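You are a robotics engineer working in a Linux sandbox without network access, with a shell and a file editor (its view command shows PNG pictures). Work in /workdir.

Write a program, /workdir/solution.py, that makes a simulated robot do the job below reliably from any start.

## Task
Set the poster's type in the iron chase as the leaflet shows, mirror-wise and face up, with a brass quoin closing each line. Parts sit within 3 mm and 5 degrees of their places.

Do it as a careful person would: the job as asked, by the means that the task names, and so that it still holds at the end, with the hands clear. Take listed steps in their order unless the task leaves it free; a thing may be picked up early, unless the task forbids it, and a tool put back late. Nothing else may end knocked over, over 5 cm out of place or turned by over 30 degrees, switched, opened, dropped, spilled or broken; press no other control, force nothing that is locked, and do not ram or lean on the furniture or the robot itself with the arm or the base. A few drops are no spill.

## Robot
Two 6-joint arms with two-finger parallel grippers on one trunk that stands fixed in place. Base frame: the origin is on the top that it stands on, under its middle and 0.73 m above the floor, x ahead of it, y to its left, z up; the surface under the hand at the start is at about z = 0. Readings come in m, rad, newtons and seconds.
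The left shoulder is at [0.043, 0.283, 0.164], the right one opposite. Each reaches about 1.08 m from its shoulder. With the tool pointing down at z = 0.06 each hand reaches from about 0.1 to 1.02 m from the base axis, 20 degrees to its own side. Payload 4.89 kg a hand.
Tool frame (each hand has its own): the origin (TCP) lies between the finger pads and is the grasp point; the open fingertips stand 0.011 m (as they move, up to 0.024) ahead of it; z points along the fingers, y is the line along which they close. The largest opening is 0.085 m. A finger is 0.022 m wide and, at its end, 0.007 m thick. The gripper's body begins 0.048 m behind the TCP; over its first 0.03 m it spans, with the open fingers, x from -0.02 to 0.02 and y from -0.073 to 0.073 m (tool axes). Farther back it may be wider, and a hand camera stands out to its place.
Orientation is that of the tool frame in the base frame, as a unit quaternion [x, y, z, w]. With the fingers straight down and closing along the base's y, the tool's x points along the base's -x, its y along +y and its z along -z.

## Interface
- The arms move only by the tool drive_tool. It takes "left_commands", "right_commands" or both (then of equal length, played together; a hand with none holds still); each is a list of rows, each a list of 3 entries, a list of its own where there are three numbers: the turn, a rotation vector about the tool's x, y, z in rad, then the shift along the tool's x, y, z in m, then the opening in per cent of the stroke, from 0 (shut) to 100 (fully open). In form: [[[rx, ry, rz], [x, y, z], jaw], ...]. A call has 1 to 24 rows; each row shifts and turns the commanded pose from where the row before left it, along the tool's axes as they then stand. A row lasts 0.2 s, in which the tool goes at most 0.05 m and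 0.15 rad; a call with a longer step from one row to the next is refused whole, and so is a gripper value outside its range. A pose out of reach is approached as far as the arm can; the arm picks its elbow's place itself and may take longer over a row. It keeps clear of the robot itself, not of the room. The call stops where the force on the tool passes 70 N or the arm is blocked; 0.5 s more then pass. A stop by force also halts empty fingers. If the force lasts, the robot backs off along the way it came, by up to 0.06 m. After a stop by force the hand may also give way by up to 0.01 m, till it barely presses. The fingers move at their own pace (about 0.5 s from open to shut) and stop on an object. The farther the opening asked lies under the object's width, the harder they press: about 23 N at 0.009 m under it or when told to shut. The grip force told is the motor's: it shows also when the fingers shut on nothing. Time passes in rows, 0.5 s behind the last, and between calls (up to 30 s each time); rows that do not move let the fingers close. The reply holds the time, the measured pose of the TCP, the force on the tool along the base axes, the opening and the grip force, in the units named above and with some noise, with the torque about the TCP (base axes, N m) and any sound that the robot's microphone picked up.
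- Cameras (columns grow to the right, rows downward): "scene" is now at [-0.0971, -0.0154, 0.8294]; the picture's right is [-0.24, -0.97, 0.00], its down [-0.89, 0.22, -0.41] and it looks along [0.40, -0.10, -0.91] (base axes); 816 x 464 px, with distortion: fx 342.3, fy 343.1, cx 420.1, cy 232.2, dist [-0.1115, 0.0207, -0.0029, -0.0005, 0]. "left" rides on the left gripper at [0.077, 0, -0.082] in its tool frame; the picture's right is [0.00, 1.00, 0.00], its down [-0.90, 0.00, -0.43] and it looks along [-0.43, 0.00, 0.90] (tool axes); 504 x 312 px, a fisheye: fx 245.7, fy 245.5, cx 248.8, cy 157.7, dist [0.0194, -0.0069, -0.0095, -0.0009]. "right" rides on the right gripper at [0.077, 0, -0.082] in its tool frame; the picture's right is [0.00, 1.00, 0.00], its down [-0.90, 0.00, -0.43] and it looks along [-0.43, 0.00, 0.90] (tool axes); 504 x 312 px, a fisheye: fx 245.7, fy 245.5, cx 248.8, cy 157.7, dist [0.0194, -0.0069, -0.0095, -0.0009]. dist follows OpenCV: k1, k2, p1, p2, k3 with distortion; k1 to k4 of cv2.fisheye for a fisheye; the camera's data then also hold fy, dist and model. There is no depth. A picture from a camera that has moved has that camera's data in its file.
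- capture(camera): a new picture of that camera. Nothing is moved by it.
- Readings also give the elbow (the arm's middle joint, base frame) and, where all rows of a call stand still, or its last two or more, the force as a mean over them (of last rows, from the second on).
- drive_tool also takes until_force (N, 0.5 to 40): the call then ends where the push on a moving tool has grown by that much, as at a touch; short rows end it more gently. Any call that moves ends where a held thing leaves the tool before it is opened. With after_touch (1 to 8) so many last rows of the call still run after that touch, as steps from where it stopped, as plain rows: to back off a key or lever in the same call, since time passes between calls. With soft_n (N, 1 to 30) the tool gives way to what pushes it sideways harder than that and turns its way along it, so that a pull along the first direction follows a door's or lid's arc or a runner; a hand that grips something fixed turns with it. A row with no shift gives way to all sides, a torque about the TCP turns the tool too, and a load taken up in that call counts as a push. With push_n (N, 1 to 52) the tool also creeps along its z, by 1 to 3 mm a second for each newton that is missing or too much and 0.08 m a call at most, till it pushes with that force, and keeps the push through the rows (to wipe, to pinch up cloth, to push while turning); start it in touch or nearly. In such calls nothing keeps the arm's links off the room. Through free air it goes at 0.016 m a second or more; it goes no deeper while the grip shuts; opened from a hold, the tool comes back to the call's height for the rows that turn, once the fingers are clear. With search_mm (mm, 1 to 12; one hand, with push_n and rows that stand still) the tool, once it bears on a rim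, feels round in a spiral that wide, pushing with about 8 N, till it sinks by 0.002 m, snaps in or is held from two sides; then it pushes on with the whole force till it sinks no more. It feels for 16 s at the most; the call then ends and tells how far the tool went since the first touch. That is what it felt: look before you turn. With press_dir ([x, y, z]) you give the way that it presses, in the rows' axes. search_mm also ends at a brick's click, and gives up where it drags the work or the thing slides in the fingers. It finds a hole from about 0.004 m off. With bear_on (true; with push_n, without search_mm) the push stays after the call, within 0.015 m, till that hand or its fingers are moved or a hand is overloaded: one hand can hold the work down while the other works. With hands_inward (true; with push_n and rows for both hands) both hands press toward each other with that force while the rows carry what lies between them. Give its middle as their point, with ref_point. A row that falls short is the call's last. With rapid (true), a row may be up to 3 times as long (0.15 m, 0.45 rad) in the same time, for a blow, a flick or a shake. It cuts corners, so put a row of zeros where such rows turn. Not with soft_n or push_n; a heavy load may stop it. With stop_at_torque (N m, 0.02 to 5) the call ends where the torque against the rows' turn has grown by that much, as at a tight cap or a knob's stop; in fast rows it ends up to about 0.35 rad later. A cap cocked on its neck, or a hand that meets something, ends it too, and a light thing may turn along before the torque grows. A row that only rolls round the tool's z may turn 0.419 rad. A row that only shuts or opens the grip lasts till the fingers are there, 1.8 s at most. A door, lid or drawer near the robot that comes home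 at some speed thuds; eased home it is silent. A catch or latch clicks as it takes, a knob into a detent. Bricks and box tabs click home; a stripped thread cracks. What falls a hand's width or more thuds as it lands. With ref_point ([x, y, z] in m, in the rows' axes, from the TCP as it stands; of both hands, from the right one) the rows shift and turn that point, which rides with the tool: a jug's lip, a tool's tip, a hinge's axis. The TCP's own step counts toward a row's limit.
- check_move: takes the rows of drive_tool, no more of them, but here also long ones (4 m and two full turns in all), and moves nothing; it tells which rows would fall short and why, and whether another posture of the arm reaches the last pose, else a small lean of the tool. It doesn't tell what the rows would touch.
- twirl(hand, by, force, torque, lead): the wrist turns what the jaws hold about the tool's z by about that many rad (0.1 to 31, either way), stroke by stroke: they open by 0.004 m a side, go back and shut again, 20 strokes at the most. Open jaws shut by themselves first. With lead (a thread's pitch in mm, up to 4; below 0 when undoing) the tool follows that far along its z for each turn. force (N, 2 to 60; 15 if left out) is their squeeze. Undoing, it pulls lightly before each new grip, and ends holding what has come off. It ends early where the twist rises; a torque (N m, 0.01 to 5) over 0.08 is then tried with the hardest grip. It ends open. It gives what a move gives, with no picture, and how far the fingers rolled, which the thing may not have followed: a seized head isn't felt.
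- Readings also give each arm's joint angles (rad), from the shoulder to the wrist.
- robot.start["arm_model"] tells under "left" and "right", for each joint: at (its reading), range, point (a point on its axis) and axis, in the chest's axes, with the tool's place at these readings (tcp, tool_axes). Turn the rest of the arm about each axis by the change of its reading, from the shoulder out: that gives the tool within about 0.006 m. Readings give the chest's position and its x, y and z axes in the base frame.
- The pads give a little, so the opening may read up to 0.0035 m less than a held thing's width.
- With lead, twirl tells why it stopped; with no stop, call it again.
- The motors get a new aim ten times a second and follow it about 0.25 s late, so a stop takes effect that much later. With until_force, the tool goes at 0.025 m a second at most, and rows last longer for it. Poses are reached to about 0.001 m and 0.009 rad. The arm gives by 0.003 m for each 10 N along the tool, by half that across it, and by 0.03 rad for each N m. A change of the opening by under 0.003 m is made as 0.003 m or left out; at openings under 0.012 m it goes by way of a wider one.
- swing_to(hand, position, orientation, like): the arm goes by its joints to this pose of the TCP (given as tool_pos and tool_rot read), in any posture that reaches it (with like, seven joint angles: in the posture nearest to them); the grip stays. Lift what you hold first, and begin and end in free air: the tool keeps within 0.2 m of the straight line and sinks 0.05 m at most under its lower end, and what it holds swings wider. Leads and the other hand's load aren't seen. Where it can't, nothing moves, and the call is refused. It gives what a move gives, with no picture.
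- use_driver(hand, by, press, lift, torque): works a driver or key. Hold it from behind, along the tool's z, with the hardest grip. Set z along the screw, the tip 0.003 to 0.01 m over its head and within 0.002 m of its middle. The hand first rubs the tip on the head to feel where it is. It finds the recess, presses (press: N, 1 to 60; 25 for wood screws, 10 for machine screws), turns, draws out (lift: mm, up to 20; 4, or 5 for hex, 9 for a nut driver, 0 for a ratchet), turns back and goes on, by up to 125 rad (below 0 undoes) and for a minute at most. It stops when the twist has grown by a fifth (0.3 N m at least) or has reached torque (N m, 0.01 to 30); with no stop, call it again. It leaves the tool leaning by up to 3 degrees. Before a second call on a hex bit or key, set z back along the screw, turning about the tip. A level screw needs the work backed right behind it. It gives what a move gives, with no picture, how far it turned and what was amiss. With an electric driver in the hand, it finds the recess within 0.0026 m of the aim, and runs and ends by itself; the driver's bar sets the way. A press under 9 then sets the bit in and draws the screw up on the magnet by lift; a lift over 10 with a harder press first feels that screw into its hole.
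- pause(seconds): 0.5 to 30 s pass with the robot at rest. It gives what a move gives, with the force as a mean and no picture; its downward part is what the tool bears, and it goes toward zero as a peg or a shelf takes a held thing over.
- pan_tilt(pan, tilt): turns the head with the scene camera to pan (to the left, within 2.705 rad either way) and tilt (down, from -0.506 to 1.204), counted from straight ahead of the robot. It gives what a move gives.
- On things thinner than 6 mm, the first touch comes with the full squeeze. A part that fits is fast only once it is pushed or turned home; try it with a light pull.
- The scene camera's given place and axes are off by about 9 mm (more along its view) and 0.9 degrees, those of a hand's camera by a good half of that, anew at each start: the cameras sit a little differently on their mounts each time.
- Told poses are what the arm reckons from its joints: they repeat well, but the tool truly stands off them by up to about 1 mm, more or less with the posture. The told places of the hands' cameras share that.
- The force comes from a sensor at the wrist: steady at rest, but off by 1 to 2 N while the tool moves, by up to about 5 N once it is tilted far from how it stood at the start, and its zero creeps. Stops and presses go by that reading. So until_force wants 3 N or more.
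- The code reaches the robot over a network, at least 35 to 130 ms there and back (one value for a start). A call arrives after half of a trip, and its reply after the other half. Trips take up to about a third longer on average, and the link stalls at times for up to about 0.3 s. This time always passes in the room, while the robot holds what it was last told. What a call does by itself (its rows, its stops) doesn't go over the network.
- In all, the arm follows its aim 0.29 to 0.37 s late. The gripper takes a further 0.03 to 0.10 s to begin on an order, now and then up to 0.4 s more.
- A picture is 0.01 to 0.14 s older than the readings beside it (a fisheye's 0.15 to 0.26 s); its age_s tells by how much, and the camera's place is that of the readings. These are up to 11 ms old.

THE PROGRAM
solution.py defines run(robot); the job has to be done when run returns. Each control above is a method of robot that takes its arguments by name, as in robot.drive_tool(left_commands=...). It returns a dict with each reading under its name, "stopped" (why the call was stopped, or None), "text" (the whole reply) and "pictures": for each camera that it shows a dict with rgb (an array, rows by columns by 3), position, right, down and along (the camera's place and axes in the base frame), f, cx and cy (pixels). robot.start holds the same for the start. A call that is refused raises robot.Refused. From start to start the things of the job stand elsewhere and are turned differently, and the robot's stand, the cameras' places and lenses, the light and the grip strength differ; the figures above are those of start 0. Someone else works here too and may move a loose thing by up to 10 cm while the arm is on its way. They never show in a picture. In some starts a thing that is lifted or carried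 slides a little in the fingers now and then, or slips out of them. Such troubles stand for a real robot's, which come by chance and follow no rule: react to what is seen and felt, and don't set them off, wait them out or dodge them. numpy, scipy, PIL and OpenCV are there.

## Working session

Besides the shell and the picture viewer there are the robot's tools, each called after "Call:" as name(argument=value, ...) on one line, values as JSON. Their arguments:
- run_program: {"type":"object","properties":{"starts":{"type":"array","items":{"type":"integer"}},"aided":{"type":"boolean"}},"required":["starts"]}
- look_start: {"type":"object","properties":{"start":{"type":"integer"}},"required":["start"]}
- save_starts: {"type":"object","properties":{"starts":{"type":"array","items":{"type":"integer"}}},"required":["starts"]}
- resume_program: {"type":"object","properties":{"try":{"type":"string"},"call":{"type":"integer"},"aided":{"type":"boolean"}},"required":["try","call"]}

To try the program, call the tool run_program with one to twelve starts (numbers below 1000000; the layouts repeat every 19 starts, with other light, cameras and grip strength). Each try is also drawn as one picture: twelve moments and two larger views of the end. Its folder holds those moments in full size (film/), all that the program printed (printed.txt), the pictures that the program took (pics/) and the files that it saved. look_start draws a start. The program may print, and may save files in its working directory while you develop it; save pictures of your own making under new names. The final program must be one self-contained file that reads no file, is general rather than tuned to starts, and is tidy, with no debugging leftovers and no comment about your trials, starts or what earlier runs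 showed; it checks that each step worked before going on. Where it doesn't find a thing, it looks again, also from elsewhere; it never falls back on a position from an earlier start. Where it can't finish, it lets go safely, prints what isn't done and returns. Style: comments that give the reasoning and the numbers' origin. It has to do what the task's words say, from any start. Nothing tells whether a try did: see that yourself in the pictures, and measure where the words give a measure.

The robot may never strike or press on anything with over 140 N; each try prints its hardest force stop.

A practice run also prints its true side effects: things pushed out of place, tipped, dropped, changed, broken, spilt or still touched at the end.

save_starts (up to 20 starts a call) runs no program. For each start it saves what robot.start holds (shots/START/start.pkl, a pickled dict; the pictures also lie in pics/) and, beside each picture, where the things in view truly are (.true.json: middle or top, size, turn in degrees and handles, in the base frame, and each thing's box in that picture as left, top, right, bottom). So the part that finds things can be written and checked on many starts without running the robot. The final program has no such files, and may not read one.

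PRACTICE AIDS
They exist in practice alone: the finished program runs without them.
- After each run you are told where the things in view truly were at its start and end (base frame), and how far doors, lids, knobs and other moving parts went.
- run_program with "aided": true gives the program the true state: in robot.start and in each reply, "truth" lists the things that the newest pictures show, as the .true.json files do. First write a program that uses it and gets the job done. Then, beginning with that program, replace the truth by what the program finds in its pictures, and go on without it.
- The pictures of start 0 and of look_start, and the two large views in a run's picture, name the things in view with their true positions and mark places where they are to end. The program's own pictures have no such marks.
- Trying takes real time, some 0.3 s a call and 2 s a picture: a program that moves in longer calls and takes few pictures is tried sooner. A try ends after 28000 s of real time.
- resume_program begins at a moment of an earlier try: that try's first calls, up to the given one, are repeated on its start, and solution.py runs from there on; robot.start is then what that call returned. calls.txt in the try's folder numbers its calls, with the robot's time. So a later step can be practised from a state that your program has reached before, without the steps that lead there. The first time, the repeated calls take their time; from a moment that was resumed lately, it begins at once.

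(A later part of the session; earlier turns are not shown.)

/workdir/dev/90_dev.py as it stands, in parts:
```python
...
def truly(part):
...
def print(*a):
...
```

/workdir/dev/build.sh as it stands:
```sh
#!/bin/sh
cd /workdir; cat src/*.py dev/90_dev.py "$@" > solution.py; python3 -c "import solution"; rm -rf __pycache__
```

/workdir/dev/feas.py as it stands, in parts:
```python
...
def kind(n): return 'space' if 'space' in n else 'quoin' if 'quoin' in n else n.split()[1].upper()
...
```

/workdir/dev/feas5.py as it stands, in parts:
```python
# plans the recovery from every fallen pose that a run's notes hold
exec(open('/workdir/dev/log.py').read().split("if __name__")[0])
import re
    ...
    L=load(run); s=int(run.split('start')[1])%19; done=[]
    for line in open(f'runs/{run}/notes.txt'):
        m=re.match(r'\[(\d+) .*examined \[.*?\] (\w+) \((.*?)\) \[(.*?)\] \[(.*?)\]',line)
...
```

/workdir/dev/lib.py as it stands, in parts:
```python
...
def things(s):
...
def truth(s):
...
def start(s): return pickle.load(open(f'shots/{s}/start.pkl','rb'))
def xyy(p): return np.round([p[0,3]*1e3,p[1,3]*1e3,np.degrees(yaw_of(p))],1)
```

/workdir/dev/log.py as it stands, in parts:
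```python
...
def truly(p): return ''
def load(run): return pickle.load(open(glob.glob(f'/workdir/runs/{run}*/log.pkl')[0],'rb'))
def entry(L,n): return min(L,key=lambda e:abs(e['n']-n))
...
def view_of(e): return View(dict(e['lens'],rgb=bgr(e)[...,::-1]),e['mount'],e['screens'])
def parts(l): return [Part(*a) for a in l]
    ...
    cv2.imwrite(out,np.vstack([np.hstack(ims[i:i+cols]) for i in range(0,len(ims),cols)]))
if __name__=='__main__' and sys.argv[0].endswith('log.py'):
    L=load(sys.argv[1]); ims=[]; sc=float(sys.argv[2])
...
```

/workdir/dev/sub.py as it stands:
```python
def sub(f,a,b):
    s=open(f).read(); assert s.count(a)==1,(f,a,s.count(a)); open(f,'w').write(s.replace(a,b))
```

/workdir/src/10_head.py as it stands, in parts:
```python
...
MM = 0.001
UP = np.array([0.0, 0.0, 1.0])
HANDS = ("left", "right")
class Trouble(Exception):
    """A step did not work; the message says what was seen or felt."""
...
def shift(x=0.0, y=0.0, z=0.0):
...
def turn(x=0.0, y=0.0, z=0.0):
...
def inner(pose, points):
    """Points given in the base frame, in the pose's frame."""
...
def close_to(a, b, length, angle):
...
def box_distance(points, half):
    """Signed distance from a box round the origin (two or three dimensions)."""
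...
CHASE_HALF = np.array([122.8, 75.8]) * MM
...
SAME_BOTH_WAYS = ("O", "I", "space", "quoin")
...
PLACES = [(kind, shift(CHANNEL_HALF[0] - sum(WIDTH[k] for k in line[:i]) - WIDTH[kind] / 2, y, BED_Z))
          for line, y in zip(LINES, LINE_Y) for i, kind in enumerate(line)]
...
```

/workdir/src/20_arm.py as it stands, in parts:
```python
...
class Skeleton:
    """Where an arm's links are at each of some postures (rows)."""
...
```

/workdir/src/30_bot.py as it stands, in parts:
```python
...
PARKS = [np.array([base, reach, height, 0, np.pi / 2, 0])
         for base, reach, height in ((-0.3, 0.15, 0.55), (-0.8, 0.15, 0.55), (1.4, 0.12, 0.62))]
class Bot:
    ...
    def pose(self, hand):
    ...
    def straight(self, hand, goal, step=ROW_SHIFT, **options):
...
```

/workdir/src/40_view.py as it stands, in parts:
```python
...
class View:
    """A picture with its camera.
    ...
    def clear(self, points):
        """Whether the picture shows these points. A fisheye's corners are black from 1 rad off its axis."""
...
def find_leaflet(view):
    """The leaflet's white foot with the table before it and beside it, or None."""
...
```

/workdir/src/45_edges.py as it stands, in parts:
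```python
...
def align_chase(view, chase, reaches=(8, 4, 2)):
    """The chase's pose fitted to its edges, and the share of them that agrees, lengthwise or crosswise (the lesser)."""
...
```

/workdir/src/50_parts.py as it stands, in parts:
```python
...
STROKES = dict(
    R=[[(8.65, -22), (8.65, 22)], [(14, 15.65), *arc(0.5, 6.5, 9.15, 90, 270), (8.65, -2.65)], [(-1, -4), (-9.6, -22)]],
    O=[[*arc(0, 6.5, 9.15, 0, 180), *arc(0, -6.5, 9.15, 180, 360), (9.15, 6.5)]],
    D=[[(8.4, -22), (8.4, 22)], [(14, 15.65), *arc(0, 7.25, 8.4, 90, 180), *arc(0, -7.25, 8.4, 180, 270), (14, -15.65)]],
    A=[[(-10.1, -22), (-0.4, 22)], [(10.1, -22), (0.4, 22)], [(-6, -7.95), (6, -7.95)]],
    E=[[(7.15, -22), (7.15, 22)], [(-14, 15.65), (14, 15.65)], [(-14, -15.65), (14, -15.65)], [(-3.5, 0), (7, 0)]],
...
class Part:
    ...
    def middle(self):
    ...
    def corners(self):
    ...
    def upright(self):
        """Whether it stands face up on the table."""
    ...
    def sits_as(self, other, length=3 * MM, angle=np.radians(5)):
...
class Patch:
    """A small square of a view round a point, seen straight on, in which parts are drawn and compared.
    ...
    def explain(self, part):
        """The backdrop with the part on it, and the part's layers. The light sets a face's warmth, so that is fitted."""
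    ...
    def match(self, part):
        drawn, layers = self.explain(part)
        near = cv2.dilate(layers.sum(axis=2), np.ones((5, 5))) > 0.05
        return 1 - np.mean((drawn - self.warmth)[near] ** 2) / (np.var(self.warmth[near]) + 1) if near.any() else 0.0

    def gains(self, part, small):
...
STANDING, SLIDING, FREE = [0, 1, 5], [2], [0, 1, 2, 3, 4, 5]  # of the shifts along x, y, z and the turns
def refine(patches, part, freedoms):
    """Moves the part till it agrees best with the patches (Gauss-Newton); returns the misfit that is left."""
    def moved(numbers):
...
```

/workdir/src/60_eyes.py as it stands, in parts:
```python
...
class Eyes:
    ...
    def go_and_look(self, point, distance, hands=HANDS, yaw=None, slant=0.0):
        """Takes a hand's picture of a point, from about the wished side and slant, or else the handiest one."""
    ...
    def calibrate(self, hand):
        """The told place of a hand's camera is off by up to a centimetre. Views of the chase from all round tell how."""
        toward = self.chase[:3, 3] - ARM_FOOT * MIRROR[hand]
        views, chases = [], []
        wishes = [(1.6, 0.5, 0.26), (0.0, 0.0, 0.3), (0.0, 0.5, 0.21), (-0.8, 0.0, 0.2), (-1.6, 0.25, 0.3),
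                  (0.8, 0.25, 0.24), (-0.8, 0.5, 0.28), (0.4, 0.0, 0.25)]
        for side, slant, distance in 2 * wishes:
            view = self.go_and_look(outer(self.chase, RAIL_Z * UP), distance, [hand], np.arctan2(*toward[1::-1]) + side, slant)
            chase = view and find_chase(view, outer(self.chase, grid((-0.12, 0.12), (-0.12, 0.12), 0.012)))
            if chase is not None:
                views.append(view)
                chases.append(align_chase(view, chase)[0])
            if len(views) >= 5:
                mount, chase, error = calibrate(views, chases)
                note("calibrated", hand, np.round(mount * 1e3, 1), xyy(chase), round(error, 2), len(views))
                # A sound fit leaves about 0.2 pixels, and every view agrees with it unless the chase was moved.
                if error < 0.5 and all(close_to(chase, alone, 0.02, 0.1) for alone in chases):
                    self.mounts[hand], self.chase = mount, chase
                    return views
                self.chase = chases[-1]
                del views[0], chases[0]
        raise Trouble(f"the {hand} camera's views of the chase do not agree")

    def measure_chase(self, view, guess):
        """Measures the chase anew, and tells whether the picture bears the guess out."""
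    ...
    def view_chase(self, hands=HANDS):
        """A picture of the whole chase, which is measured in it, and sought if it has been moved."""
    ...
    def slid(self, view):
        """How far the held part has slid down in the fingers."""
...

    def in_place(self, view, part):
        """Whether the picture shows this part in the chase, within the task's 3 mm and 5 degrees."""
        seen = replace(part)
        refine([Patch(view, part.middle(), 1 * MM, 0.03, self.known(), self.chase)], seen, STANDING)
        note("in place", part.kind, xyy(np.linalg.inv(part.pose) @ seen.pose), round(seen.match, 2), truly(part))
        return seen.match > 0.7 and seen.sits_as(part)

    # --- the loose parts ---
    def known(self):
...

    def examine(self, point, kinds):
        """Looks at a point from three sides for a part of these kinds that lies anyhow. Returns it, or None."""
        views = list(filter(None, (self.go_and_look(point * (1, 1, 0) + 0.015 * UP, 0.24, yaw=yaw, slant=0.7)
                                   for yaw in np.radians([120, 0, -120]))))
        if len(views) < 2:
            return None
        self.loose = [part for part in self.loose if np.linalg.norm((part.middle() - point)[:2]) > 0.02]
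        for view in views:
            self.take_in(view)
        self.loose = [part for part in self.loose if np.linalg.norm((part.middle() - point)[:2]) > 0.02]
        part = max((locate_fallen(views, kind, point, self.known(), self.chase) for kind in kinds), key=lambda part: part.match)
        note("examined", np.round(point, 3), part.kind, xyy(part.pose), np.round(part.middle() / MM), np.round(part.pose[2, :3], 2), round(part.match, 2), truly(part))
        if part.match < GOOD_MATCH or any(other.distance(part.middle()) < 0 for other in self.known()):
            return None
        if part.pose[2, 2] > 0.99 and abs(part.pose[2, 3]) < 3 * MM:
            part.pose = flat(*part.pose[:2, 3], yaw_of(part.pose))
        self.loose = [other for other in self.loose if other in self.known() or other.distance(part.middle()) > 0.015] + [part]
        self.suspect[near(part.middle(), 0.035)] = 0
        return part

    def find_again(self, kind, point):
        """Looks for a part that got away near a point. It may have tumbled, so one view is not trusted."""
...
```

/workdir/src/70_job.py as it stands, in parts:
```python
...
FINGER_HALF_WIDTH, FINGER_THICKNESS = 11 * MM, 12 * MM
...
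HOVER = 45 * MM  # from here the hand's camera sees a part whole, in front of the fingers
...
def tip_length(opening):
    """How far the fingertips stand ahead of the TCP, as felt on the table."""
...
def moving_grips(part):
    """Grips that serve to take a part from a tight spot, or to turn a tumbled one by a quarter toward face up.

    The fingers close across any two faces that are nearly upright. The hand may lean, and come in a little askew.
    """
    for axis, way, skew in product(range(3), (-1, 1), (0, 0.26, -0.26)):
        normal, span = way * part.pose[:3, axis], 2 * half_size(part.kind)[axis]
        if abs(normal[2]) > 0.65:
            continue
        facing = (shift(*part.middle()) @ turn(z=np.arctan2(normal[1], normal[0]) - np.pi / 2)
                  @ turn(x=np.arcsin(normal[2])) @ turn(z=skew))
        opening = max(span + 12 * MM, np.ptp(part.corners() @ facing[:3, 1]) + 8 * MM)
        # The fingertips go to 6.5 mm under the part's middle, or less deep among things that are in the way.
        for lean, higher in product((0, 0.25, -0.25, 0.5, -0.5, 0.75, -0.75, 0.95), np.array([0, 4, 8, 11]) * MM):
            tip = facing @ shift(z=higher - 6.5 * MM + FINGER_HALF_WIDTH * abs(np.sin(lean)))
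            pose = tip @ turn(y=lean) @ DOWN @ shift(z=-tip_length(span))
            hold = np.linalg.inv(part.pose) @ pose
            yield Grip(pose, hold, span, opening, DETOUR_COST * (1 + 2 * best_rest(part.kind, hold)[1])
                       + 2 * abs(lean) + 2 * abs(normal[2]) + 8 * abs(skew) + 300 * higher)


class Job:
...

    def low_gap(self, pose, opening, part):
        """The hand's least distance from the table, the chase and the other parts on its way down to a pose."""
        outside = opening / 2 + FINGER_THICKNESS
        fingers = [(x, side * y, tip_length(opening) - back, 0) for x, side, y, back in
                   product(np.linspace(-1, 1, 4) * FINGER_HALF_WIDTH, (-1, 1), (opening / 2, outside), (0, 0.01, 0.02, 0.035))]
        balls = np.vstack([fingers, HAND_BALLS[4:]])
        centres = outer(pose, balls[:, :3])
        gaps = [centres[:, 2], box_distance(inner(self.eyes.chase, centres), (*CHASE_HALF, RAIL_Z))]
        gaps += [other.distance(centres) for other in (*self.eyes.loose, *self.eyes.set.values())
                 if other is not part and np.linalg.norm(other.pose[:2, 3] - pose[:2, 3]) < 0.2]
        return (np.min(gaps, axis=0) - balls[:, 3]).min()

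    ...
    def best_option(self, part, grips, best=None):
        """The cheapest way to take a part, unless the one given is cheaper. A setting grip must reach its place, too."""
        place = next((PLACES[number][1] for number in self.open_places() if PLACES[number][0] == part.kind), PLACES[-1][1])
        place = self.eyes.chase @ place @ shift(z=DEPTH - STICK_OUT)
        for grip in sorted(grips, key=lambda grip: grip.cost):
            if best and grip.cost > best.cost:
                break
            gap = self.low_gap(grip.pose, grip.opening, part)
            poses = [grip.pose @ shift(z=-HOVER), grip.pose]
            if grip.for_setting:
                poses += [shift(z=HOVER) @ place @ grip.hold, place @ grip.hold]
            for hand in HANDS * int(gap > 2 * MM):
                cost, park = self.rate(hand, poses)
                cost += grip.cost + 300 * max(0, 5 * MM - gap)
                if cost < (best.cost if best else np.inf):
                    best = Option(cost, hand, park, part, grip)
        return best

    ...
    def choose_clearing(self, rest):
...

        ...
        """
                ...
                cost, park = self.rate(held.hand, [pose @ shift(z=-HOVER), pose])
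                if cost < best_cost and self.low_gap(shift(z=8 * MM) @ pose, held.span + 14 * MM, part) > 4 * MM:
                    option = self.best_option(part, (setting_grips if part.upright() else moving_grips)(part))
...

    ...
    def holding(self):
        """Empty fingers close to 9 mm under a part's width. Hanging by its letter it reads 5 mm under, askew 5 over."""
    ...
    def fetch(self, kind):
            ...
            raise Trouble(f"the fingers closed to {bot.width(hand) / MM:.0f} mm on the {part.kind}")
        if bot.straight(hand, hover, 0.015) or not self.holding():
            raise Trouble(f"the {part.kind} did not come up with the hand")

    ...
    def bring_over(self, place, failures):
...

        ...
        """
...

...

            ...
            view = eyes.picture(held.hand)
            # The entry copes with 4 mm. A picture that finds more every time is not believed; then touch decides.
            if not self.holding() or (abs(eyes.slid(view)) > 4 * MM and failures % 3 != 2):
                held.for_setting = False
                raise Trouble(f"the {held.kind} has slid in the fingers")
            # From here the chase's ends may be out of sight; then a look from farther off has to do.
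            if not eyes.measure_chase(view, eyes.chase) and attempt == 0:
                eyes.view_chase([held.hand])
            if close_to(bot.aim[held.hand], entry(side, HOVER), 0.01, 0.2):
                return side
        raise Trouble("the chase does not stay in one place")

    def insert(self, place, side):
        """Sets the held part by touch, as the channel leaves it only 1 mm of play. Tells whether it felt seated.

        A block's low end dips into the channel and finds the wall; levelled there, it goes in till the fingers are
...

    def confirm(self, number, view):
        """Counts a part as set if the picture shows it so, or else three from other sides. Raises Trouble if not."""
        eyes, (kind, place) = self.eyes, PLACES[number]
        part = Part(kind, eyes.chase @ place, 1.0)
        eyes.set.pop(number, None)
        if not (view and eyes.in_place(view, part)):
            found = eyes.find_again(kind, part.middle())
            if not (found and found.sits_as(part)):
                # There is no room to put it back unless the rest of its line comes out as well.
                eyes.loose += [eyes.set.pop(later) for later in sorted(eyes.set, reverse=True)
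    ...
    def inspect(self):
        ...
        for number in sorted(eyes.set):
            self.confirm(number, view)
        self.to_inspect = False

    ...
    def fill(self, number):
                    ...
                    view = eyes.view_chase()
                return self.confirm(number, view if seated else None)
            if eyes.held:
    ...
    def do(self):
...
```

View /workdir/v/d.png

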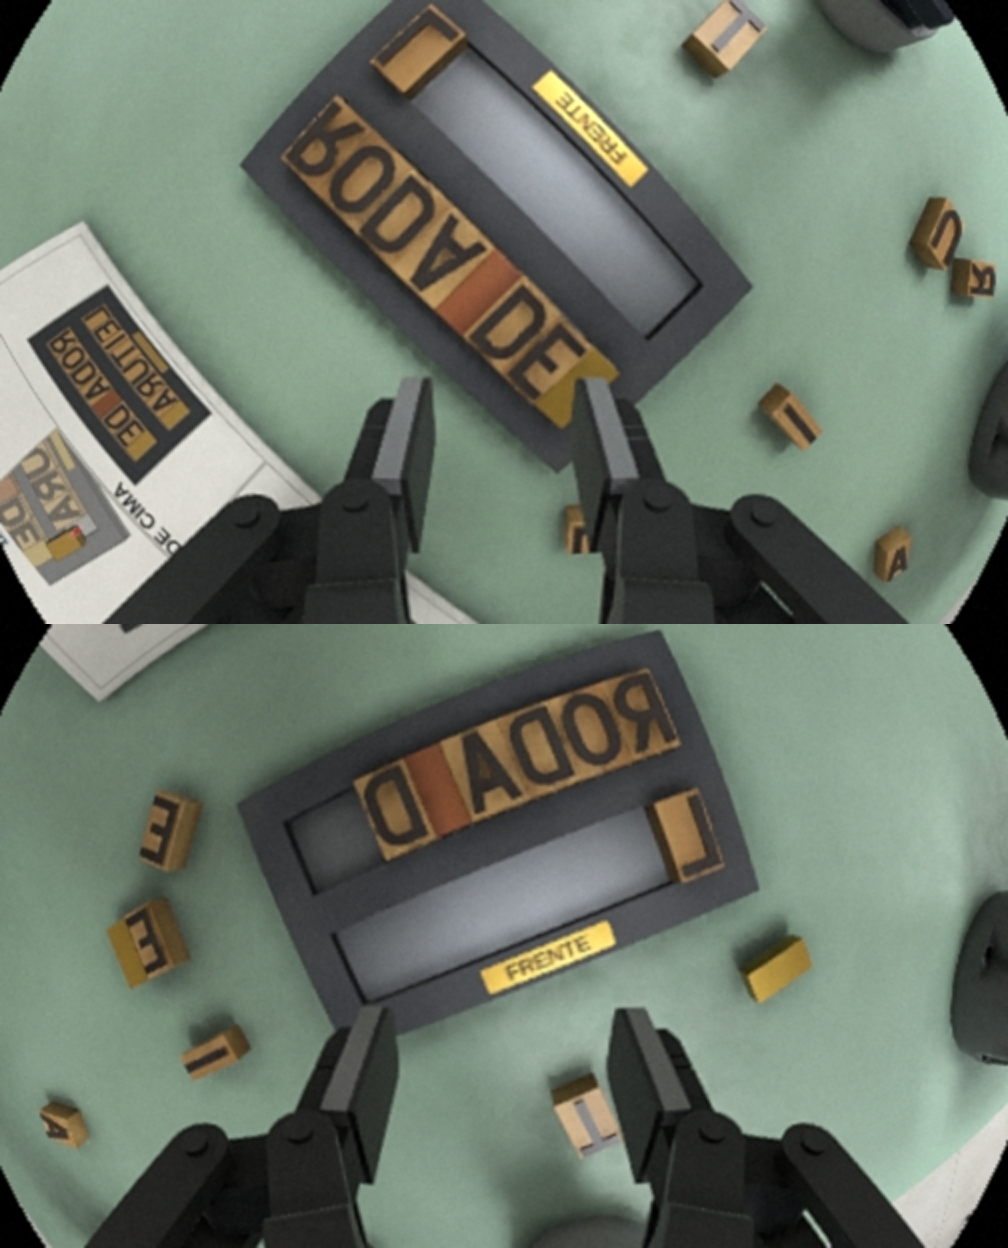

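```bash
cd /workdir && cp -r src /tmp/src_017 && cat > /tmp/e1.py <<'E'
exec(open('/workdir/dev/sub.py').read())
sub('src/50_parts.py','''        drawn, layers = self.explain(part)
        near = cv2.dilate(layers.sum(axis=2), np.ones((5, 5))) > 0.05
        return 1 - np.mean((drawn - self.warmth)[near] ** 2) / (np.var(self.warmth[near]) + 1) if near.any() else 0.0
''','''        """Of the contrast round the part that the backdrop does not account for, the share that the part does."""
        drawn, layers = self.explain(part)
        near = cv2.dilate(layers.sum(axis=2), np.ones((5, 5))) > 0.05
        own = self.warmth - self.backdrop * (1 - layers.sum(axis=2))
        return 1 - np.mean((drawn - self.warmth)[near] ** 2) / (np.var(own[near]) + 1) if near.any() else 0.0
''')
E
python3 /tmp/e1.py; cat > dev/t10.py <<'E'
# in_place scores on logged pictures: set parts, empty places, wrong letters, flipped letters
exec(open('/workdir/dev/log.py').read().split("if __name__")[0])
import re
R={k:[] for k in('set','empty','wrong','flip')}
for run in sys.argv[1:]:
    L=load(run); ns=sorted({int(m[1]) for m in re.finditer(r'\[(\d+) [^\]]*\] in place',open(f'runs/{run}/notes.txt').read())})
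    for n in ns:
        e=entry(L,n); v=view_of(e); C=align_chase(v,e['chase'])[0]
        T=[t for t in e['truth'] if 'chase' not in t['name']]
        there=[any(np.linalg.norm(np.array(t['centre'])[:2]-(C@pl)[:2,3])<.004 and abs(t['centre'][2]-.019)<.003 for t in T) for k,pl in PLACES]
        S={i:Part(k,C@pl,1.) for i,(k,pl) in enumerate(PLACES) if there[i] or i<len(e['set']) and k=='quoin'}
        def test(p,known):
            q=replace(p); refine([Patch(v,p.middle(),1*MM,.03,known,C)],q,STANDING); return (q.match,q.sits_as(p),v.clear(p.corners()[1::2]).all(),run,n,p.kind)
        if not S: continue
        i=max(S); p=S[i]; known=[S[j] for j in S if j!=i]
        R['set'].append(test(p,known))
        if i>1: j=i//2; R['set'].append(test(S[j],[S[k] for k in S if k!=j]))
        if p.kind in STROKES:
            R['wrong'].append(test(Part({'R':'D','D':'O','O':'D','A':'R','E':'L','L':'E','I':'T','T':'I','U':'O'}[p.kind],p.pose),known))
            if p.kind not in SAME_BOTH_WAYS: R['flip'].append(test(Part(p.kind,p.pose@turn(z=np.pi)),known))
        if i+1<16 and PLACES[i+1][0]!='quoin': R['empty'].append(test(Part(PLACES[i+1][0],C@PLACES[i+1][1]),list(S.values())))
for k,r in R.items():
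    m=np.array([a[0]*a[1] for a in r]); print(k,len(m),np.round(np.percentile(m,[0,2,10,50,90,98,100]),2))
    for a in sorted(r,key=lambda a:a[0]*a[1]*(1 if k=='set' else -1))[:6]: print('   ',round(a[0],2),*a[1:])
E
(python3 dev/t10.py 017_start11 017_start4 017_start5 015_start0 > v/f1.txt 2>&1 & python3 dev/t10.py 017_start8 017_start14 017_start22 015_start17 > v/f2.txt 2>&1; wait); cat v/f1.txt v/f2.txt
```

```text
set 138 [0.   0.   0.35 0.93 0.98 0.99 0.99]
    0.24 False False 017_start11 451 space
    0.92 False False 017_start4 535 space
    0.85 False False 017_start4 681 quoin
    0.19 False False 017_start5 467 D
    0.48 False False 017_start5 529 E
    0.83 False False 017_start5 593 quoin
empty 58 [-0.63 -0.02  0.   -0.    0.23  0.38  1.  ]
    1.0 True False 017_start11 428 L
    0.38 True True 015_start0 317 I
    0.36 True True 017_start5 467 T
    0.34 True True 017_start11 451 E
    0.31 True True 017_start11 97 O
    0.3 True True 015_start0 339 T
wrong 61 [0.   0.   0.   0.69 0.83 0.88 0.9 ]
    0.9 True True 017_start4 205 O
    0.89 True True 017_start4 463 O
    0.86 True True 015_start0 225 O
    0.85 True True 017_start5 342 O
    0.83 True True 015_start0 140 O
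    0.83 True True 017_start4 414 O
flip 54 [0.   0.   0.   0.32 0.73 0.79 0.84]
    0.84 True True 017_start4 205 D
    0.79 True True 017_start4 463 D
    0.78 True True 017_start5 342 D
    0.75 True True 015_start0 225 D
    0.74 True True 017_start11 353 D
    0.74 True True 015_start0 140 D
set 147 [0.   0.   0.09 0.93 0.98 0.98 0.99]
    0.9 False False 017_start8 485 space
    0.38 False False 017_start8 619 E
    0.88 False False 017_start14 478 space
    0.38 False False 017_start14 512 space
    0.4 False False 017_start14 536 D
    0.56 False False 017_start14 586 E
empty 60 [-1.03 -0.66 -0.02 -0.    0.3   0.43  1.  ]
    1.0 True False 017_start14 439 L
    0.44 True True 017_start22 86 O
    0.41 True True 017_start22 504 E
    0.36 True True 017_start22 405 D
    0.32 True True 017_start8 573 T
    0.31 True True 017_start22 690 A
wrong 67 [0.   0.   0.   0.63 0.86 0.88 0.9 ]
    0.9 True True 017_start8 308 O
    0.88 True True 017_start14 159 D
    0.88 True True 017_start14 296 D
    0.88 True True 017_start22 428 O
    0.88 True True 017_start14 123 D
    0.88 True True 017_start22 310 O
flip 56 [-0.04  0.    0.    0.35  0.72  0.78  0.82]
    0.82 True True 017_start8 308 D
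    0.79 True True 017_start22 428 D
    0.77 True True 015_start17 210 D
    0.76 True True 017_start22 310 D
    0.75 True True 017_start22 274 D
    0.73 True True 017_start8 413 D
```

```bash
cd /workdir && cat > /tmp/e2.py <<'E'
exec(open('/workdir/dev/sub.py').read())
sub('src/50_parts.py','''        own = self.warmth - self.backdrop * (1 - layers.sum(axis=2))
        return 1 - np.mean((drawn - self.warmth)[near] ** 2) / (np.var(own[near]) + 1) if near.any() else 0.0
''','''        if not near.any():
            return 0.0
        contrast = np.var((self.warmth - self.backdrop * (1 - layers.sum(axis=2)))[near])
        return (contrast - np.mean((drawn - self.warmth)[near] ** 2)) / (contrast + 1)
''')
sub('dev/t10.py',"for k,r in R.items():\n","R['set']=[a for a in R['set'] if a[2]]\nfor k,r in R.items():\n")
sub('dev/t10.py',"[:6]","[:4]")
E
python3 /tmp/e2.py; (python3 dev/t10.py 017_start11 017_start4 017_start5 015_start0 015_start2 015_start9 > v/f1.txt 2>&1 & python3 dev/t10.py 017_start8 017_start14 017_start22 015_start17 015_start13 015_start18 > v/f2.txt 2>&1; wait); grep -A4 -hE "^(set|empty)" v/f1.txt v/f2.txt; grep -h "in place" runs/01[57]*/notes.txt | awk '{for(i=1;i<=NF;i++) if($i=="TRUE") print $(i-1)}' | sort -n | head -20 | tr '\n' ' '
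```

```text
set 176 [0.   0.38 0.88 0.93 0.97 0.98 0.99]
    0.92 False True 015_start2 234 E
    0.04 True True 015_start2 352 E
    0.23 True True 017_start5 394 E
    0.37 True True 017_start4 707 A
empty 84 [-0.67 -0.03  0.   -0.    0.32  0.39  0.46]
    0.46 True True 015_start2 420 T
    0.42 True True 015_start2 374 E
    0.38 True True 015_start2 188 D
    0.38 True True 015_start2 120 D
--
set 180 [0.   0.24 0.87 0.93 0.98 0.99 0.99]
    0.21 False True 015_start17 258 E
    0.05 True True 017_start22 478 E
    0.2 True True 015_start13 304 E
    0.24 True True 017_start14 662 A
empty 85 [-1.05 -0.65  0.    0.    0.24  0.36  0.43]
    0.43 True True 017_start22 86 O
    0.4 True True 017_start22 504 E
    0.35 True True 017_start22 405 D
    0.34 True True 015_start13 400 U
0.51 0.57 0.74 0.84 0.85 0.85 0.85 0.86 0.86 0.86 0.86 0.86 0.87 0.87 0.87 0.88 0.88 0.88 0.88 0.88 
```

```bash
cd /workdir && cat > /tmp/e3.py <<'E'
exec(open('/workdir/dev/sub.py').read())
sub('src/60_eyes.py','''    def in_place(self, view, part):
        """Whether the picture shows this part in the chase, within the task's 3 mm and 5 degrees."""
        seen = replace(part)
        refine([Patch(view, part.middle(), 1 * MM, 0.03, self.known(), self.chase)], seen, STANDING)
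        note("in place", part.kind, xyy(np.linalg.inv(part.pose) @ seen.pose), round(seen.match, 2), truly(part))
        return seen.match > 0.7 and seen.sits_as(part)
''','''    def in_place(self, views, part):
        """Whether pictures show this part in the chase, within the task's 3 mm and 5 degrees. Several tell its height."""
        seen = replace(part)
        patches = [Patch(view, part.middle(), 1 * MM, 0.03, self.known(), self.chase) for view in views]
        if patches:
            refine(patches, seen, STANDING + SLIDING * (len(views) > 1))
        note("in place", part.kind, len(views), np.round(inner(part.pose, seen.pose[:3, 3]) / MM, 1), xyy(np.linalg.inv(part.pose) @ seen.pose)[2], round(seen.match, 2), truly(part))
        return bool(patches) and seen.match > 0.7 and seen.sits_as(part)  # an empty place gives up to 0.45
''')
sub('src/60_eyes.py','''    def examine(self, point, kinds):
        """Looks at a point from three sides for a part of these kinds that lies anyhow. Returns it, or None."""
        views = list(filter(None, (self.go_and_look(point * (1, 1, 0) + 0.015 * UP, 0.24, yaw=yaw, slant=0.7)
                                   for yaw in np.radians([120, 0, -120]))))
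''','''    def views_round(self, point):
        return list(filter(None, (self.go_and_look(point * (1, 1, 0) + 0.015 * UP, 0.24, yaw=yaw, slant=0.7)
                                  for yaw in np.radians([120, 0, -120]))))

    def examine(self, point, kinds):
        """Looks at a point from three sides for a part of these kinds that lies anyhow. Returns it, or None."""
        views = self.views_round(point)
''')
sub('src/70_job.py','''    def confirm(self, number, view):
        """Counts a part as set if the picture shows it so, or else three from other sides. Raises Trouble if not."""
        eyes, (kind, place) = self.eyes, PLACES[number]
        part = Part(kind, eyes.chase @ place, 1.0)
        eyes.set.pop(number, None)
        if not (view and eyes.in_place(view, part)):
            found = eyes.find_again(kind, part.middle())
            if not (found and found.sits_as(part)):
''','''    def confirm(self, number, views):
        """Counts a part as set if a picture shows it so, or else three from other sides. Raises Trouble if not."""
        eyes, (kind, place) = self.eyes, PLACES[number]
        part = Part(kind, eyes.chase @ place, 1.0)
        eyes.set.pop(number, None)
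        if not eyes.in_place(views, part) and not eyes.in_place(eyes.views_round(part.middle()), part):
            found = eyes.find_again(kind, part.middle())
            if not (found and found.sits_as(part)):
''')
sub('src/70_job.py','self.confirm(number, view)\n','self.confirm(number, [view])\n')
sub('src/70_job.py','self.confirm(number, view if seated else None)','self.confirm(number, [view] if seated else [])')
sub('src/70_job.py','''    def low_gap(self, pose, opening, part):
        """The hand's least distance from the table, the chase and the other parts on its way down to a pose."""
        outside = opening / 2 + FINGER_THICKNESS
        fingers = [(x, side * y, tip_length(opening) - back, 0) for x, side, y, back in
                   product(np.linspace(-1, 1, 4) * FINGER_HALF_WIDTH, (-1, 1), (opening / 2, outside), (0, 0.01, 0.02, 0.035))]
''','''    def low_gap(self, pose, span, opening, part):
        """The hand's least distance from the table, the chase and the other parts as it comes down to a pose and closes."""
        across = (span / 2 - 2 * MM, opening / 2, opening / 2 + FINGER_THICKNESS)
        fingers = [(x, side * y, tip_length(opening) - back, 0) for x, side, y, back in
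                   product(np.linspace(-1, 1, 4) * FINGER_HALF_WIDTH, (-1, 1), across, (0, 0.01, 0.02, 0.035))]
''')
sub('src/70_job.py','self.low_gap(grip.pose, grip.opening, part)','self.low_gap(grip.pose, grip.span, grip.opening, part)')
sub('src/70_job.py','self.low_gap(shift(z=8 * MM) @ pose, held.span + 14 * MM, part)','self.low_gap(shift(z=8 * MM) @ pose, held.span, held.span + 14 * MM, part)')
sub('src/70_job.py','''        # The fingertips go to 6.5 mm under the part's middle, or less deep among things that are in the way.
        for lean, higher in product((0, 0.25, -0.25, 0.5, -0.5, 0.75, -0.75, 0.95), np.array([0, 4, 8, 11]) * MM):
            tip = facing @ shift(z=higher - 6.5 * MM + FINGER_HALF_WIDTH * abs(np.sin(lean)))
''','''        # The fingertips go to 6.5 mm under the part's middle; less deep, or off to a side, among things in the way.
        stances = [(lean, 0.0) for lean in (0, 0.25, -0.25, 0.5, -0.5, 0.75, -0.75, 0.95)] + [(0, 6 * MM), (0, -6 * MM)]
        for (lean, aside), higher in product(stances, np.array([0, 4, 8, 11]) * MM):
            tip = facing @ shift(aside, 0, higher - 6.5 * MM + FINGER_HALF_WIDTH * abs(np.sin(lean)))
''')
sub('src/70_job.py','8 * abs(skew) + 300 * higher)','8 * abs(skew) + 300 * (higher + abs(aside)))')
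E
python3 /tmp/e3.py; cat > dev/feas6.py <<'E'
# can every set part be taken out again, last one first?
exec(open('/workdir/dev/lib.py').read())
def note(*a): pass
class R:
    def __init__(s,st): s.start=st
for s in map(int,sys.argv[1:]):
    st=start(s); job=Job(R(st)); C,P=truth(s); t0=time.time(); E=job.eyes
    job.bot.leaflet=find_leaflet(View(st['pictures']['scene'])); E.chase=C
    for h in HANDS: job.bot.aim[h]=Skeleton(h,PARKS[0]).tool[0]
    E.set={n:Part(k,C@p,1.) for n,(k,p) in enumerate(PLACES)}; out=[]
    for n in range(15,-1,-1):
        p=E.set.pop(n); E.loose=[p]; o=job.best_option(p,moving_grips(p))
        out.append(f'{p.kind[:2]}:'+(f'{o.grip.cost:.1f}/{o.grip.span*1e3:.0f}/{job.low_gap(o.grip.pose,o.grip.span,o.grip.opening,p)*1e3:.0f}' if o else 'FAIL'))
    print(s,f'{time.time()-t0:.0f}s',*out)
E
python3 dev/feas6.py 0 11 14 17
```

```text
0 3s qu:6.9/42/3 A:5.4/42/3 R:5.4/42/2 U:5.4/42/4 T:5.4/42/3 I:6.9/42/4 E:6.4/42/4 L:5.4/42/5 qu:6.9/42/3 E:6.4/42/4 D:5.4/42/2 sp:6.9/42/2 A:5.4/42/4 D:5.4/42/2 O:5.4/42/3 R:5.4/42/5
11 3s qu:7.3/42/4 A:5.4/42/3 R:5.4/42/2 U:5.4/42/4 T:5.4/42/3 I:7.2/42/4 E:6.4/42/4 L:5.4/42/5 qu:6.9/42/3 E:6.4/42/4 D:5.4/42/2 sp:7.2/42/3 A:5.4/42/4 D:5.4/42/2 O:5.4/42/3 R:5.4/42/5
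14 6s qu:FAIL A:5.4/42/3 R:5.4/42/3 U:5.4/42/4 T:5.4/42/3 I:7.2/42/4 E:6.4/42/4 L:5.4/42/5 qu:FAIL E:7.2/42/5 D:5.4/42/2 sp:7.2/42/3 A:5.4/42/4 D:5.4/42/2 O:5.4/42/3 R:5.4/42/5
17 6s qu:7.2/42/3 A:5.4/42/4 R:5.4/42/3 U:5.4/42/4 T:5.4/42/3 I:7.2/42/4 E:6.4/42/4 L:5.4/42/5 qu:7.2/42/3 E:7.2/42/5 D:5.4/42/2 sp:7.2/42/3 A:5.4/42/4 D:5.4/42/2 O:5.4/42/3 R:5.4/42/5
```

```bash
cd /workdir && (timeout 500 python3 dev/feas4.py 0 1 2 3 4 5 6 7 8 9 > v/f1.txt 2>&1 &  timeout 500 python3 dev/feas4.py 10 11 12 13 14 15 16 17 18 > v/f2.txt 2>&1; wait); cat v/f1.txt v/f2.txt | grep -c FAIL;  cat v/f1.txt v/f2.txt | tr ' ' '\n' | grep -c '<'; grep -E "\] chase" runs/01[3-7]*/notes.txt | tr -d '()' | awk '{ if ($5*$5+$6*$6>6 || $7*$7>1 || $8<0.45) print }' | head -30; ls runs/017_start22
```

```text
0
24
runs/013_start1/notes.txt:[329 442s 368r] chase 0.2 0.4 0.1 0.43
runs/013_start1/notes.txt:[337 453s 378r] chase 0.1 -0 -0.1 0.43
runs/013_start12/notes.txt:[239 336s 287r] chase 1 0.9 0.1 0.22
runs/013_start12/notes.txt:[370 532s 444r] chase -0.5 -0 -0.1 0.1
runs/013_start12/notes.txt:[378 540s 451r] chase -0.5 -0.3 -0.1 0.1
runs/013_start12/notes.txt:[495 718s 590r] chase -0.2 0.1 0 0.28
runs/013_start14/notes.txt:[150 212s 195r] chase -0.3 -0.1 0.5 0.32
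runs/013_start14/notes.txt:[158 218s 201r] chase -0.5 0 0.4 0.32
runs/013_start14/notes.txt:[167 230s 212r] chase -0.2 0.4 -0.1 0.29
runs/013_start6/notes.txt:[329 481s 395r] chase -0.7 0.2 -0.2 0.23
runs/015_start13/notes.txt:[317 444s 399r] chase -0.7 -2.7 0 0.7
runs/015_start14/notes.txt:[133 182s 179r] chase -1.3 -0.7 0.7 0.32
runs/015_start14/notes.txt:[141 187s 185r] chase -0.7 -0.9 0.6 0.32
runs/015_start14/notes.txt:[150 200s 197r] chase -0 -0.1 -0.1 0.29
runs/015_start14/notes.txt:[293 411s 371r] chase 0.6 0.1 0.1 0.33
runs/015_start14/notes.txt:[346 490s 440r] chase -1.3 -0.1 -0.1 0.3
runs/015_start14/notes.txt:[354 497s 448r] chase -0.8 0.3 -0.1 0.3
runs/015_start17/notes.txt:[93 133s 137r] chase -0.3 -0 0 0.17
runs/016_start15/notes.txt:[477 681s 556r] chase -0.5 -0 -0 0.43
runs/016_start15/notes.txt:[486 695s 570r] chase -0.2 0 -0 0.27
runs/016_start15/notes.txt:[679 951s 783r] chase 0.5 0 0.1 0.2
runs/017_start14/notes.txt:[119 167s 146r] chase -1.3 0.1 -0.1 0.24
runs/017_start14/notes.txt:[495 753s 609r] chase -1.6 -0.5 -0.2 0.2
runs/017_start14/notes.txt:[503 760s 615r] chase -0.9 0.5 -0 0.3
runs/017_start22/notes.txt:[227 374s 309r] chase 5.9 2.2 1.3 1
calls.txt
film
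film.png
log.pkl
notes.txt
pics
printed.txt
solution.py
```

```bash
cd /workdir && grep -v " seen " runs/017_start22/notes.txt | awk -F'[][ ]' '$2>=150 && $2<=240' | cut -c1-200; sed -n '180,215p' runs/017_start22/calls.txt | cut -c1-160
```

```text
[153 240s 202r] examined [0.438 0.388 0.021] O (436.6 375.1 175.3) [438. 387.  21.] [ 0.01  1.   -0.04] 0.95 TRUE o [-0.5  0.4 -0.5] yaw 5 tilt 90
[153 240s 202r] option O (436.6 375.1 175.3) left 5 False 4.52 -0.73
[159 253s 209r] clearing (287.5 -162.5 -45) [0. 0. 1.] -0.65
[162 260s 214r] INJECTED drop O [0.451 0.044 0.101]
[162 260s 214r] PRINT Trying again: the left arm was stopped on its way: the held thing left the tool.
[179 284s 245r] examined [0.444 0.047 0.012] O (443.6 46.3 -167.1) [444.  46.  11.] [-0. -0. -1.] 0.99 TRUE o [-0.6  0.7 -1.1] yaw 0 tilt 180
[179 284s 245r] ===== O
[179 284s 245r] option O (443.6 46.3 -167.1) left 11.7 False 10.51 -0.73
[185 300s 255r] clearing (149 -212.5 0) [1. 0. 0.] -0.68
[208 338s 284r] examined [ 0.138 -0.212  0.014] O (148.9 -212.9 -151.5) [ 137. -213.   14.] [ 1.    0.01 -0.01] 0.98 TRUE o [ 0.2 -0.8 -1.6] yaw -28 tilt 90
[208 338s 284r] option O (148.9 -212.9 -151.5) left 5.6 False 4.51 -0.73
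[214 352s 292r] clearing (287.5 -162.5 180) [0. 0. 1.] -0.67
[227 374s 309r] chase (5.9 2.2 1.3) 1
[227 374s 309r] in place R (-0.2 -0.6 -0.1) 0.94 TRUE r [-0.8 -1.5  0.5] yaw -0 tilt 0
[227 374s 309r] option O (287.5 -162.5 180) left 0.7 True 0 -1
[231 379s 314r] option O (287.6 -162.7 -0.1) left 0.3 True 0 -1
180 290.7 s check_move
181 294.2 s drive_tool
182 295.3 s pause
183 297.8 s drive_tool
184 298.9 s drive_tool
185 300.5 s drive_tool
186 301.6 s check_move
187 305.4 s drive_tool
188 305.6 s check_move
189 310.0 s drive_tool
190 311.0 s pause
191 311.1 s capture
192 314.1 s drive_tool
193 315.9 s drive_tool
194 317.1 s drive_tool
195 318.4 s drive_tool
196 318.5 s check_move
197 320.2 s drive_tool
198 321.3 s pause
199 321.4 s capture
200 321.5 s check_move
201 327.0 s drive_tool
202 331.8 s drive_tool
203 332.8 s pause
204 332.9 s capture
205 333.0 s check_move
206 337.4 s drive_tool
207 338.4 s pause
208 338.5 s capture
209 342.0 s check_move
210 346.1 s drive_tool
211 347.2 s pause
212 349.9 s drive_tool
213 351.0 s drive_tool
214 352.4 s drive_tool
215 352.6 s check_move
```

```bash
cd /workdir && python3 - <<'E'
exec(open('/workdir/dev/log.py').read().split("if __name__")[0])
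L=load('017_start22'); last=None
for e in L:
    c=[t for t in e['truth'] if 'chase' in t['name']]
    if c and (c[0]['centre'],c[0]['yaw'])!=last: last=(c[0]['centre'],c[0]['yaw']); print(e['n'],last)
print([e['n'] for e in L][10:40])
E
grep -v " seen " runs/017_start22/notes.txt | awk -F'[][ ]' '$2>=60 && $2<=153' | cut -c1-200
```

```text
8 ([0.298, -0.015, 0.009], 179.0)
191 ([0.292, -0.016, 0.009], -180.0)
[52, 56, 57, 63, 67, 77, 86, 92, 106, 112, 116, 120, 131, 139, 146, 153, 167, 171, 175, 179, 191, 199, 204, 208, 219, 227, 231, 241, 250, 254]
[63 90s 80r] ===== R
[63 90s 80r] option R (428.6 284.4 72.2) left 1.6 True 0 -1
[67 99s 86r] option R (427.7 281.1 73.2) left 1 True 0 -1
[77 113s 97r] in hand [-0.  -0.  -2.2] 0.93 TRUE r [-0.9  0.  -3.2] yaw -0 tilt 7
[77 113s 97r] chase (-0.7 0.6 0.7) 0.78
[78 116s 98r]   feel [-4.5 -2.5 15. ] False [-4.3 -2.6 15.5] [ 0.  -0.2  0. ]
[79 117s 99r]   feel [-4.5 -2.5  8. ] True [-4.1 -2.6 10.7] [ 0.2 -0.7  0.9]
[80 119s 101r]   feel [-4.5  4.  11.2] True [-4.1  0.1 11.5] [-0.2 -1.4  0.1]
[81 121s 103r]   feel [-4.5 -0.2  4.5] False [-4.8  0.5  3.7] [0.1 0.4 0. ]
[82 124s 105r]   feel [ 6.  -0.2  3.7] True [-0.2  0.3  3.4] [ 1.4 -0.1 -0.1]
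[86 127s 108r] chase (0 0.2 0.1) 0.83
[86 127s 108r] in place R (-0.8 -0.3 0.7) 0.95 TRUE r [-0.5 -0.5  0.5] yaw -0 tilt 0
[86 127s 108r] ===== O
[86 127s 109r] option O (251.4 -222.8 137.2) left 1.2 True 0 -1
[92 135s 116r] option O (254 -225.2 137.5) left 0.5 True 0 -1
[101 148s 123r] INJECTED drop O [ 0.243 -0.053  0.083]
[101 148s 123r] PRINT Trying again: the left arm was stopped on its way: the held thing left the tool.
[120 176s 151r] examined [ 0.207 -0.129  0.012] O (206 -126.2 36.5) [ 206. -126.   11.] [-0.01 -0.01 -1.  ] 0.98 TRUE o [ 0.5  1.3 -1.4] yaw 1 tilt 180
[120 176s 151r] ===== O
[120 176s 151r] option O (206 -126.2 36.5) right 12 False 10.53 -0.73
[126 192s 162r] clearing (437.5 376 180) [0. 1. 0.] -0.68
[153 240s 202r] examined [0.438 0.388 0.021] O (436.6 375.1 175.3) [438. 387.  21.] [ 0.01  1.   -0.04] 0.95 TRUE o [-0.5  0.4 -0.5] yaw 5 tilt 90
[153 240s 202r] option O (436.6 375.1 175.3) left 5 False 4.52 -0.73
```

```bash
cd /workdir && cat > dev/t11.py <<'E'
# which things were moved by the other person: true places on the table that no start has, and are not ours
exec(open('/workdir/dev/log.py').read().split("if __name__")[0])
import re,os
for run in sorted(os.listdir('runs')):
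    if not re.match(sys.argv[1],run) or not os.path.exists(f'runs/{run}/log.pkl'): continue
    L=load(run); s=int(run.split('start')[1]); 
    if not any(e['truth'] for e in L): continue
    T0=things(s%19); txt=open(f'runs/{run}/notes.txt').read()
    ours=[np.array(m[1].split()[:2],float)*MM for m in re.finditer(r'clearing \((.*?)\)',txt)]
    firstdrop=min([int(m[1]) for m in re.finditer(r'\[(\d+) [^\]]*\] PRINT Trying',txt)]+[9999]); seen=[]
    for e in L:
        for t in e['truth'] or []:
            c=np.array(t['centre'])
            if c[2]>.0125 or e['n']>=firstdrop or any(np.linalg.norm(c[:2]-o)<.015 for o in ours+seen): continue
            d=min([np.linalg.norm(c-u['centre']) for u in T0 if u['name']==t['name']]+[9])
            if .008<d<.15: seen.append(c[:2]); print(run,e['n'],t['name'],c,round(d,3))
E
python3 dev/t11.py '01[3-7]'
```

```text
013_start1 8 iron chase [0.274 0.095 0.009] 0.037
013_start1 8 letter d type block [ 0.345 -0.23   0.012] 0.093
013_start1 8 letter d type block [ 0.235 -0.228  0.012] 0.143
013_start1 8 letter u type block [0.284 0.412 0.012] 0.106
013_start12 70 brass quoin [ 0.36  -0.148  0.01 ] 0.104
013_start12 88 letter r type block [ 0.217 -0.093  0.012] 0.059
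017_start4 149 letter a type block [0.155 0.174 0.012] 0.084
```

```bash
cd /workdir && python3 - <<'E'
exec(open('/workdir/dev/log.py').read().split("if __name__")[0])
for t in things(1): print(t['name'],t['centre'],t['yaw'])
L=load('013_start1'); print([(t['name'][:8],t['centre'],t['yaw']) for t in L[0]['truth']])
E
ls runs | grep -E "start(1|20)$"; head -20 runs/013_start1/calls.txt
```

```text
iron chase [0.309, 0.083, 0.009] -92.0
letter r type block [0.025, -0.195, 0.012] -83.0
letter o type block [0.233, -0.209, 0.012] 79.0
letter d type block [0.345, -0.137, 0.012] 107.0
letter a type block [0.223, -0.081, 0.012] -16.0
blank space block [0.244, 0.411, 0.01] -42.0
letter d type block [0.436, 0.059, 0.012] -56.0
letter e type block [0.447, -0.119, 0.012] 49.0
brass quoin [0.233, 0.347, 0.01] -25.0
letter l type block [0.212, 0.251, 0.012] -143.0
letter e type block [0.453, 0.315, 0.012] 70.0
letter i type block [0.146, 0.249, 0.012] 126.0
letter t type block [0.098, 0.081, 0.012] -111.0
letter u type block [0.29, 0.518, 0.012] 103.0
letter r type block [0.152, 0.145, 0.012] -173.0
letter a type block [0.391, 0.507, 0.012] -38.0
[('iron cha', [0.274, 0.095, 0.009], 7.0), ('letter r', [0.409, -0.374, 0.012], 117.0), ('letter o', [0.481, -0.192, 0.012], 53.0), ('letter d', [0.345, -0.23, 0.012], 68.0), ('letter a', [0.422, -0.143, 0.012], 170.0), ('blank sp', [0.322, 0.27, 0.01], 145.0), ('letter d', [0.235, -0.228, 0.012], -74.0), ('letter e', [0.085, -0.002, 0.012], -155.0), ('brass qu', [0.384, -0.047, 0.01], -173.0), ('letter l', [0.477, 0.219, 0.012], -88.0), ('letter e', [0.055, 0.105, 0.012], 142.0), ('letter i', [0.354, 0.396, 0.012], -150.0), ('letter t', [0.05, -0.112, 0.012], 165.0), ('letter u', [0.284, 0.412, 0.012], 111.0), ('letter r', [0.259, -0.052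, 0.012], 104.0), ('letter a', [0.484, 0.136, 0.012], -122.0)]
004_start1
013_start1
1 1.1 s drive_tool
2 1.1 s check_move
3 3.4 s drive_tool
4 4.5 s drive_tool
5 4.6 s check_move
6 8.1 s drive_tool
7 9.2 s pan_tilt
8 9.3 s capture
9 10.9 s check_move
10 14.0 s drive_tool
11 15.1 s pause
12 15.1 s capture
13 15.4 s check_move
14 20.3 s drive_tool
15 21.3 s pause
16 21.4 s capture
17 21.6 s check_move
18 23.3 s drive_tool
19 24.4 s pause
20 24.5 s capture
```

```bash
cd /workdir && cat > /tmp/e4.py <<'E'
exec(open('/workdir/dev/sub.py').read())
sub('dev/log.py',"glob.glob(f'/workdir/runs/{run}*/log.pkl')[0]","f'/workdir/runs/{run}/log.pkl'")
sub('src/70_job.py','''            poses = [grip.pose @ shift(z=-HOVER), grip.pose]
''','''            poses = [grip.pose @ shift(z=-HOVER), grip.pose, shift(z=HOVER) @ grip.pose]
''')
sub('src/70_job.py','''        if bot.straight(hand, hover, 0.015) or not self.holding():
''','''        # Straight up: a hand that leans would drag the part into what stands behind it.
        if bot.straight(hand, shift(z=HOVER) @ grip.pose, 0.015) or not self.holding():
''')
sub('src/70_job.py','''            # The entry copes with 4 mm. A picture that finds more every time is not believed; then touch decides.
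            if not self.holding() or (abs(eyes.slid(view)) > 4 * MM and failures % 3 != 2):
                held.for_setting = False
                raise Trouble(f"the {held.kind} has slid in the fingers")
            # From here the chase's ends may be out of sight; then a look from farther off has to do.
            if not eyes.measure_chase(view, eyes.chase) and attempt == 0:
                eyes.view_chase([held.hand])
            if close_to(bot.aim[held.hand], entry(side, HOVER), 0.01, 0.2):
                return side
''','''            # From here the chase's ends may be out of sight; then a look from farther off has to do.
            if not eyes.measure_chase(view, eyes.chase) and attempt == 0:
                eyes.view_chase([held.hand])
            elif close_to(bot.aim[held.hand], entry(side, HOVER), 0.01, 0.2):
                # The entry copes with 4 mm. A picture that finds more every time is not believed; then touch decides.
                if self.holding() and (abs(eyes.slid(view)) < 4 * MM or failures % 3 == 2):
                    return side
                held.for_setting = False
                raise Trouble(f"the {held.kind} has slid in the fingers")
''')
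sub('src/60_eyes.py','''        self.chase = chase
        return True
''','''        self.chase = chase
        # Set parts pass for loose ones till it is noticed that the chase has been moved.
        self.loose = [part for part in self.loose if not part.upright() or box_distance(inner(chase, part.middle()), CHASE_HALF) > 0]
        return True
''')
E
python3 /tmp/e4.py; cat > dev/92_move.py <<'E'

# ----- development only: the belief about the chase is displaced, as if somebody had moved it -----
_MOV = dict(rng=None, count=0)
_go = Job.go
def _go_moved(self, hand, park, pose):
    if _MOV["rng"] is None: _MOV["rng"] = np.random.default_rng(int(abs(self.eyes.chase[0, 3]) * 1e6))
    rng, E = _MOV["rng"], self.eyes
    if _MOV["count"] < 5 and rng.random() < 0.15 and E.held is None and close_to(np.eye(4), np.eye(4), 1, 1) and _MOV.get("last") != len(E.set):
        _MOV["count"] += 1; _MOV["last"] = len(E.set)
        d, a = rng.choice([0.008, 0.02, 0.05, 0.1]), rng.uniform(0, 7)
        for _ in range(20):
            new = shift(d * np.cos(a), d * np.sin(a)) @ E.chase @ turn(z=rng.choice([0, 0, 0.3, -0.3]))
            if 0.24 < new[0, 3] < 0.37: break
            a = rng.uniform(0, 7)
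        for p in E.set.values(): p.pose = new @ np.linalg.inv(E.chase) @ p.pose
        note("INJECTED move", xyy(np.linalg.inv(new) @ E.chase)); E.chase = new
    return _go(self, hand, park, pose)
Job.go = _go_moved
_CAP = 2200; _MAXTRY = 16
E
python3 dev/feas4.py 14 17 | cut -c1-160; sed -i 's/^_SEED, _DROPS, _P, _LATE = .*/_SEED, _DROPS, _P, _LATE = 1, 2, 0.15, 0.7/' dev/91_inject.py; sh dev/build.sh dev/91_inject.py dev/92_move.py; python3 - <<'E'
exec(open('/workdir/dev/log.py').read().split("if __name__")[0])
class R:
    def __init__(s,st): s.start=st
L=load('017_start11'); e=entry(L,488); job=Job(R(start(11))); E=job.eyes; E.chase=e['chase']; E.loose=parts(e['loose']); S=parts(e['set']); E.set=dict(enumerate(S[:7]))
print(E.measure_chase(view_of(e),E.chase),len(E.loose))
q=Part('quoin',E.chase@PLACES[7][1],1.)
print(E.in_place([],q),E.in_place([view_of(e)],q),[x['n'] for x in L if 488<x['n']<=504])
print(E.in_place([view_of(x) for x in L if 488<x['n']<=504][-3:],q))
e=entry(L,523); E.set=dict(enumerate(S[:6])); print(E.in_place([view_of(e)],Part('E',E.chase@PLACES[6][1],1.)))
E
```

```text
14 5s R:1 O:2 D:1 A:2 sp:1 D:2 E:1[17] qu:3L <L 6 4.5> L:1 E:2 I:3 T:1 U:1 R:1 A:3[14] (made up) qu:3L[20]
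17 6s <R 5 3.5> R:1 O:1 D:1 A:1 sp:1 D:2 E:1 qu:2L L:1 E:3 I:1 T:2L U:1 <R 5 3.5> R:1 (made up) A:1 qu:2[12]
chase [-0.   0.5  0. ] 0.97
True 7
in place quoin 0 [0. 0. 0.] -0.0 1.0 
in place quoin 1 [-0.8  0.5  0. ] 0.5 0.54 
False False [492, 496, 500, 504]
in place quoin 3 [ 0.4 -0.5 -1.1] 1.5 0.97 
True
in place E 1 [-0.2  2.3 -0. ] -2.2 -0.05 
False
```

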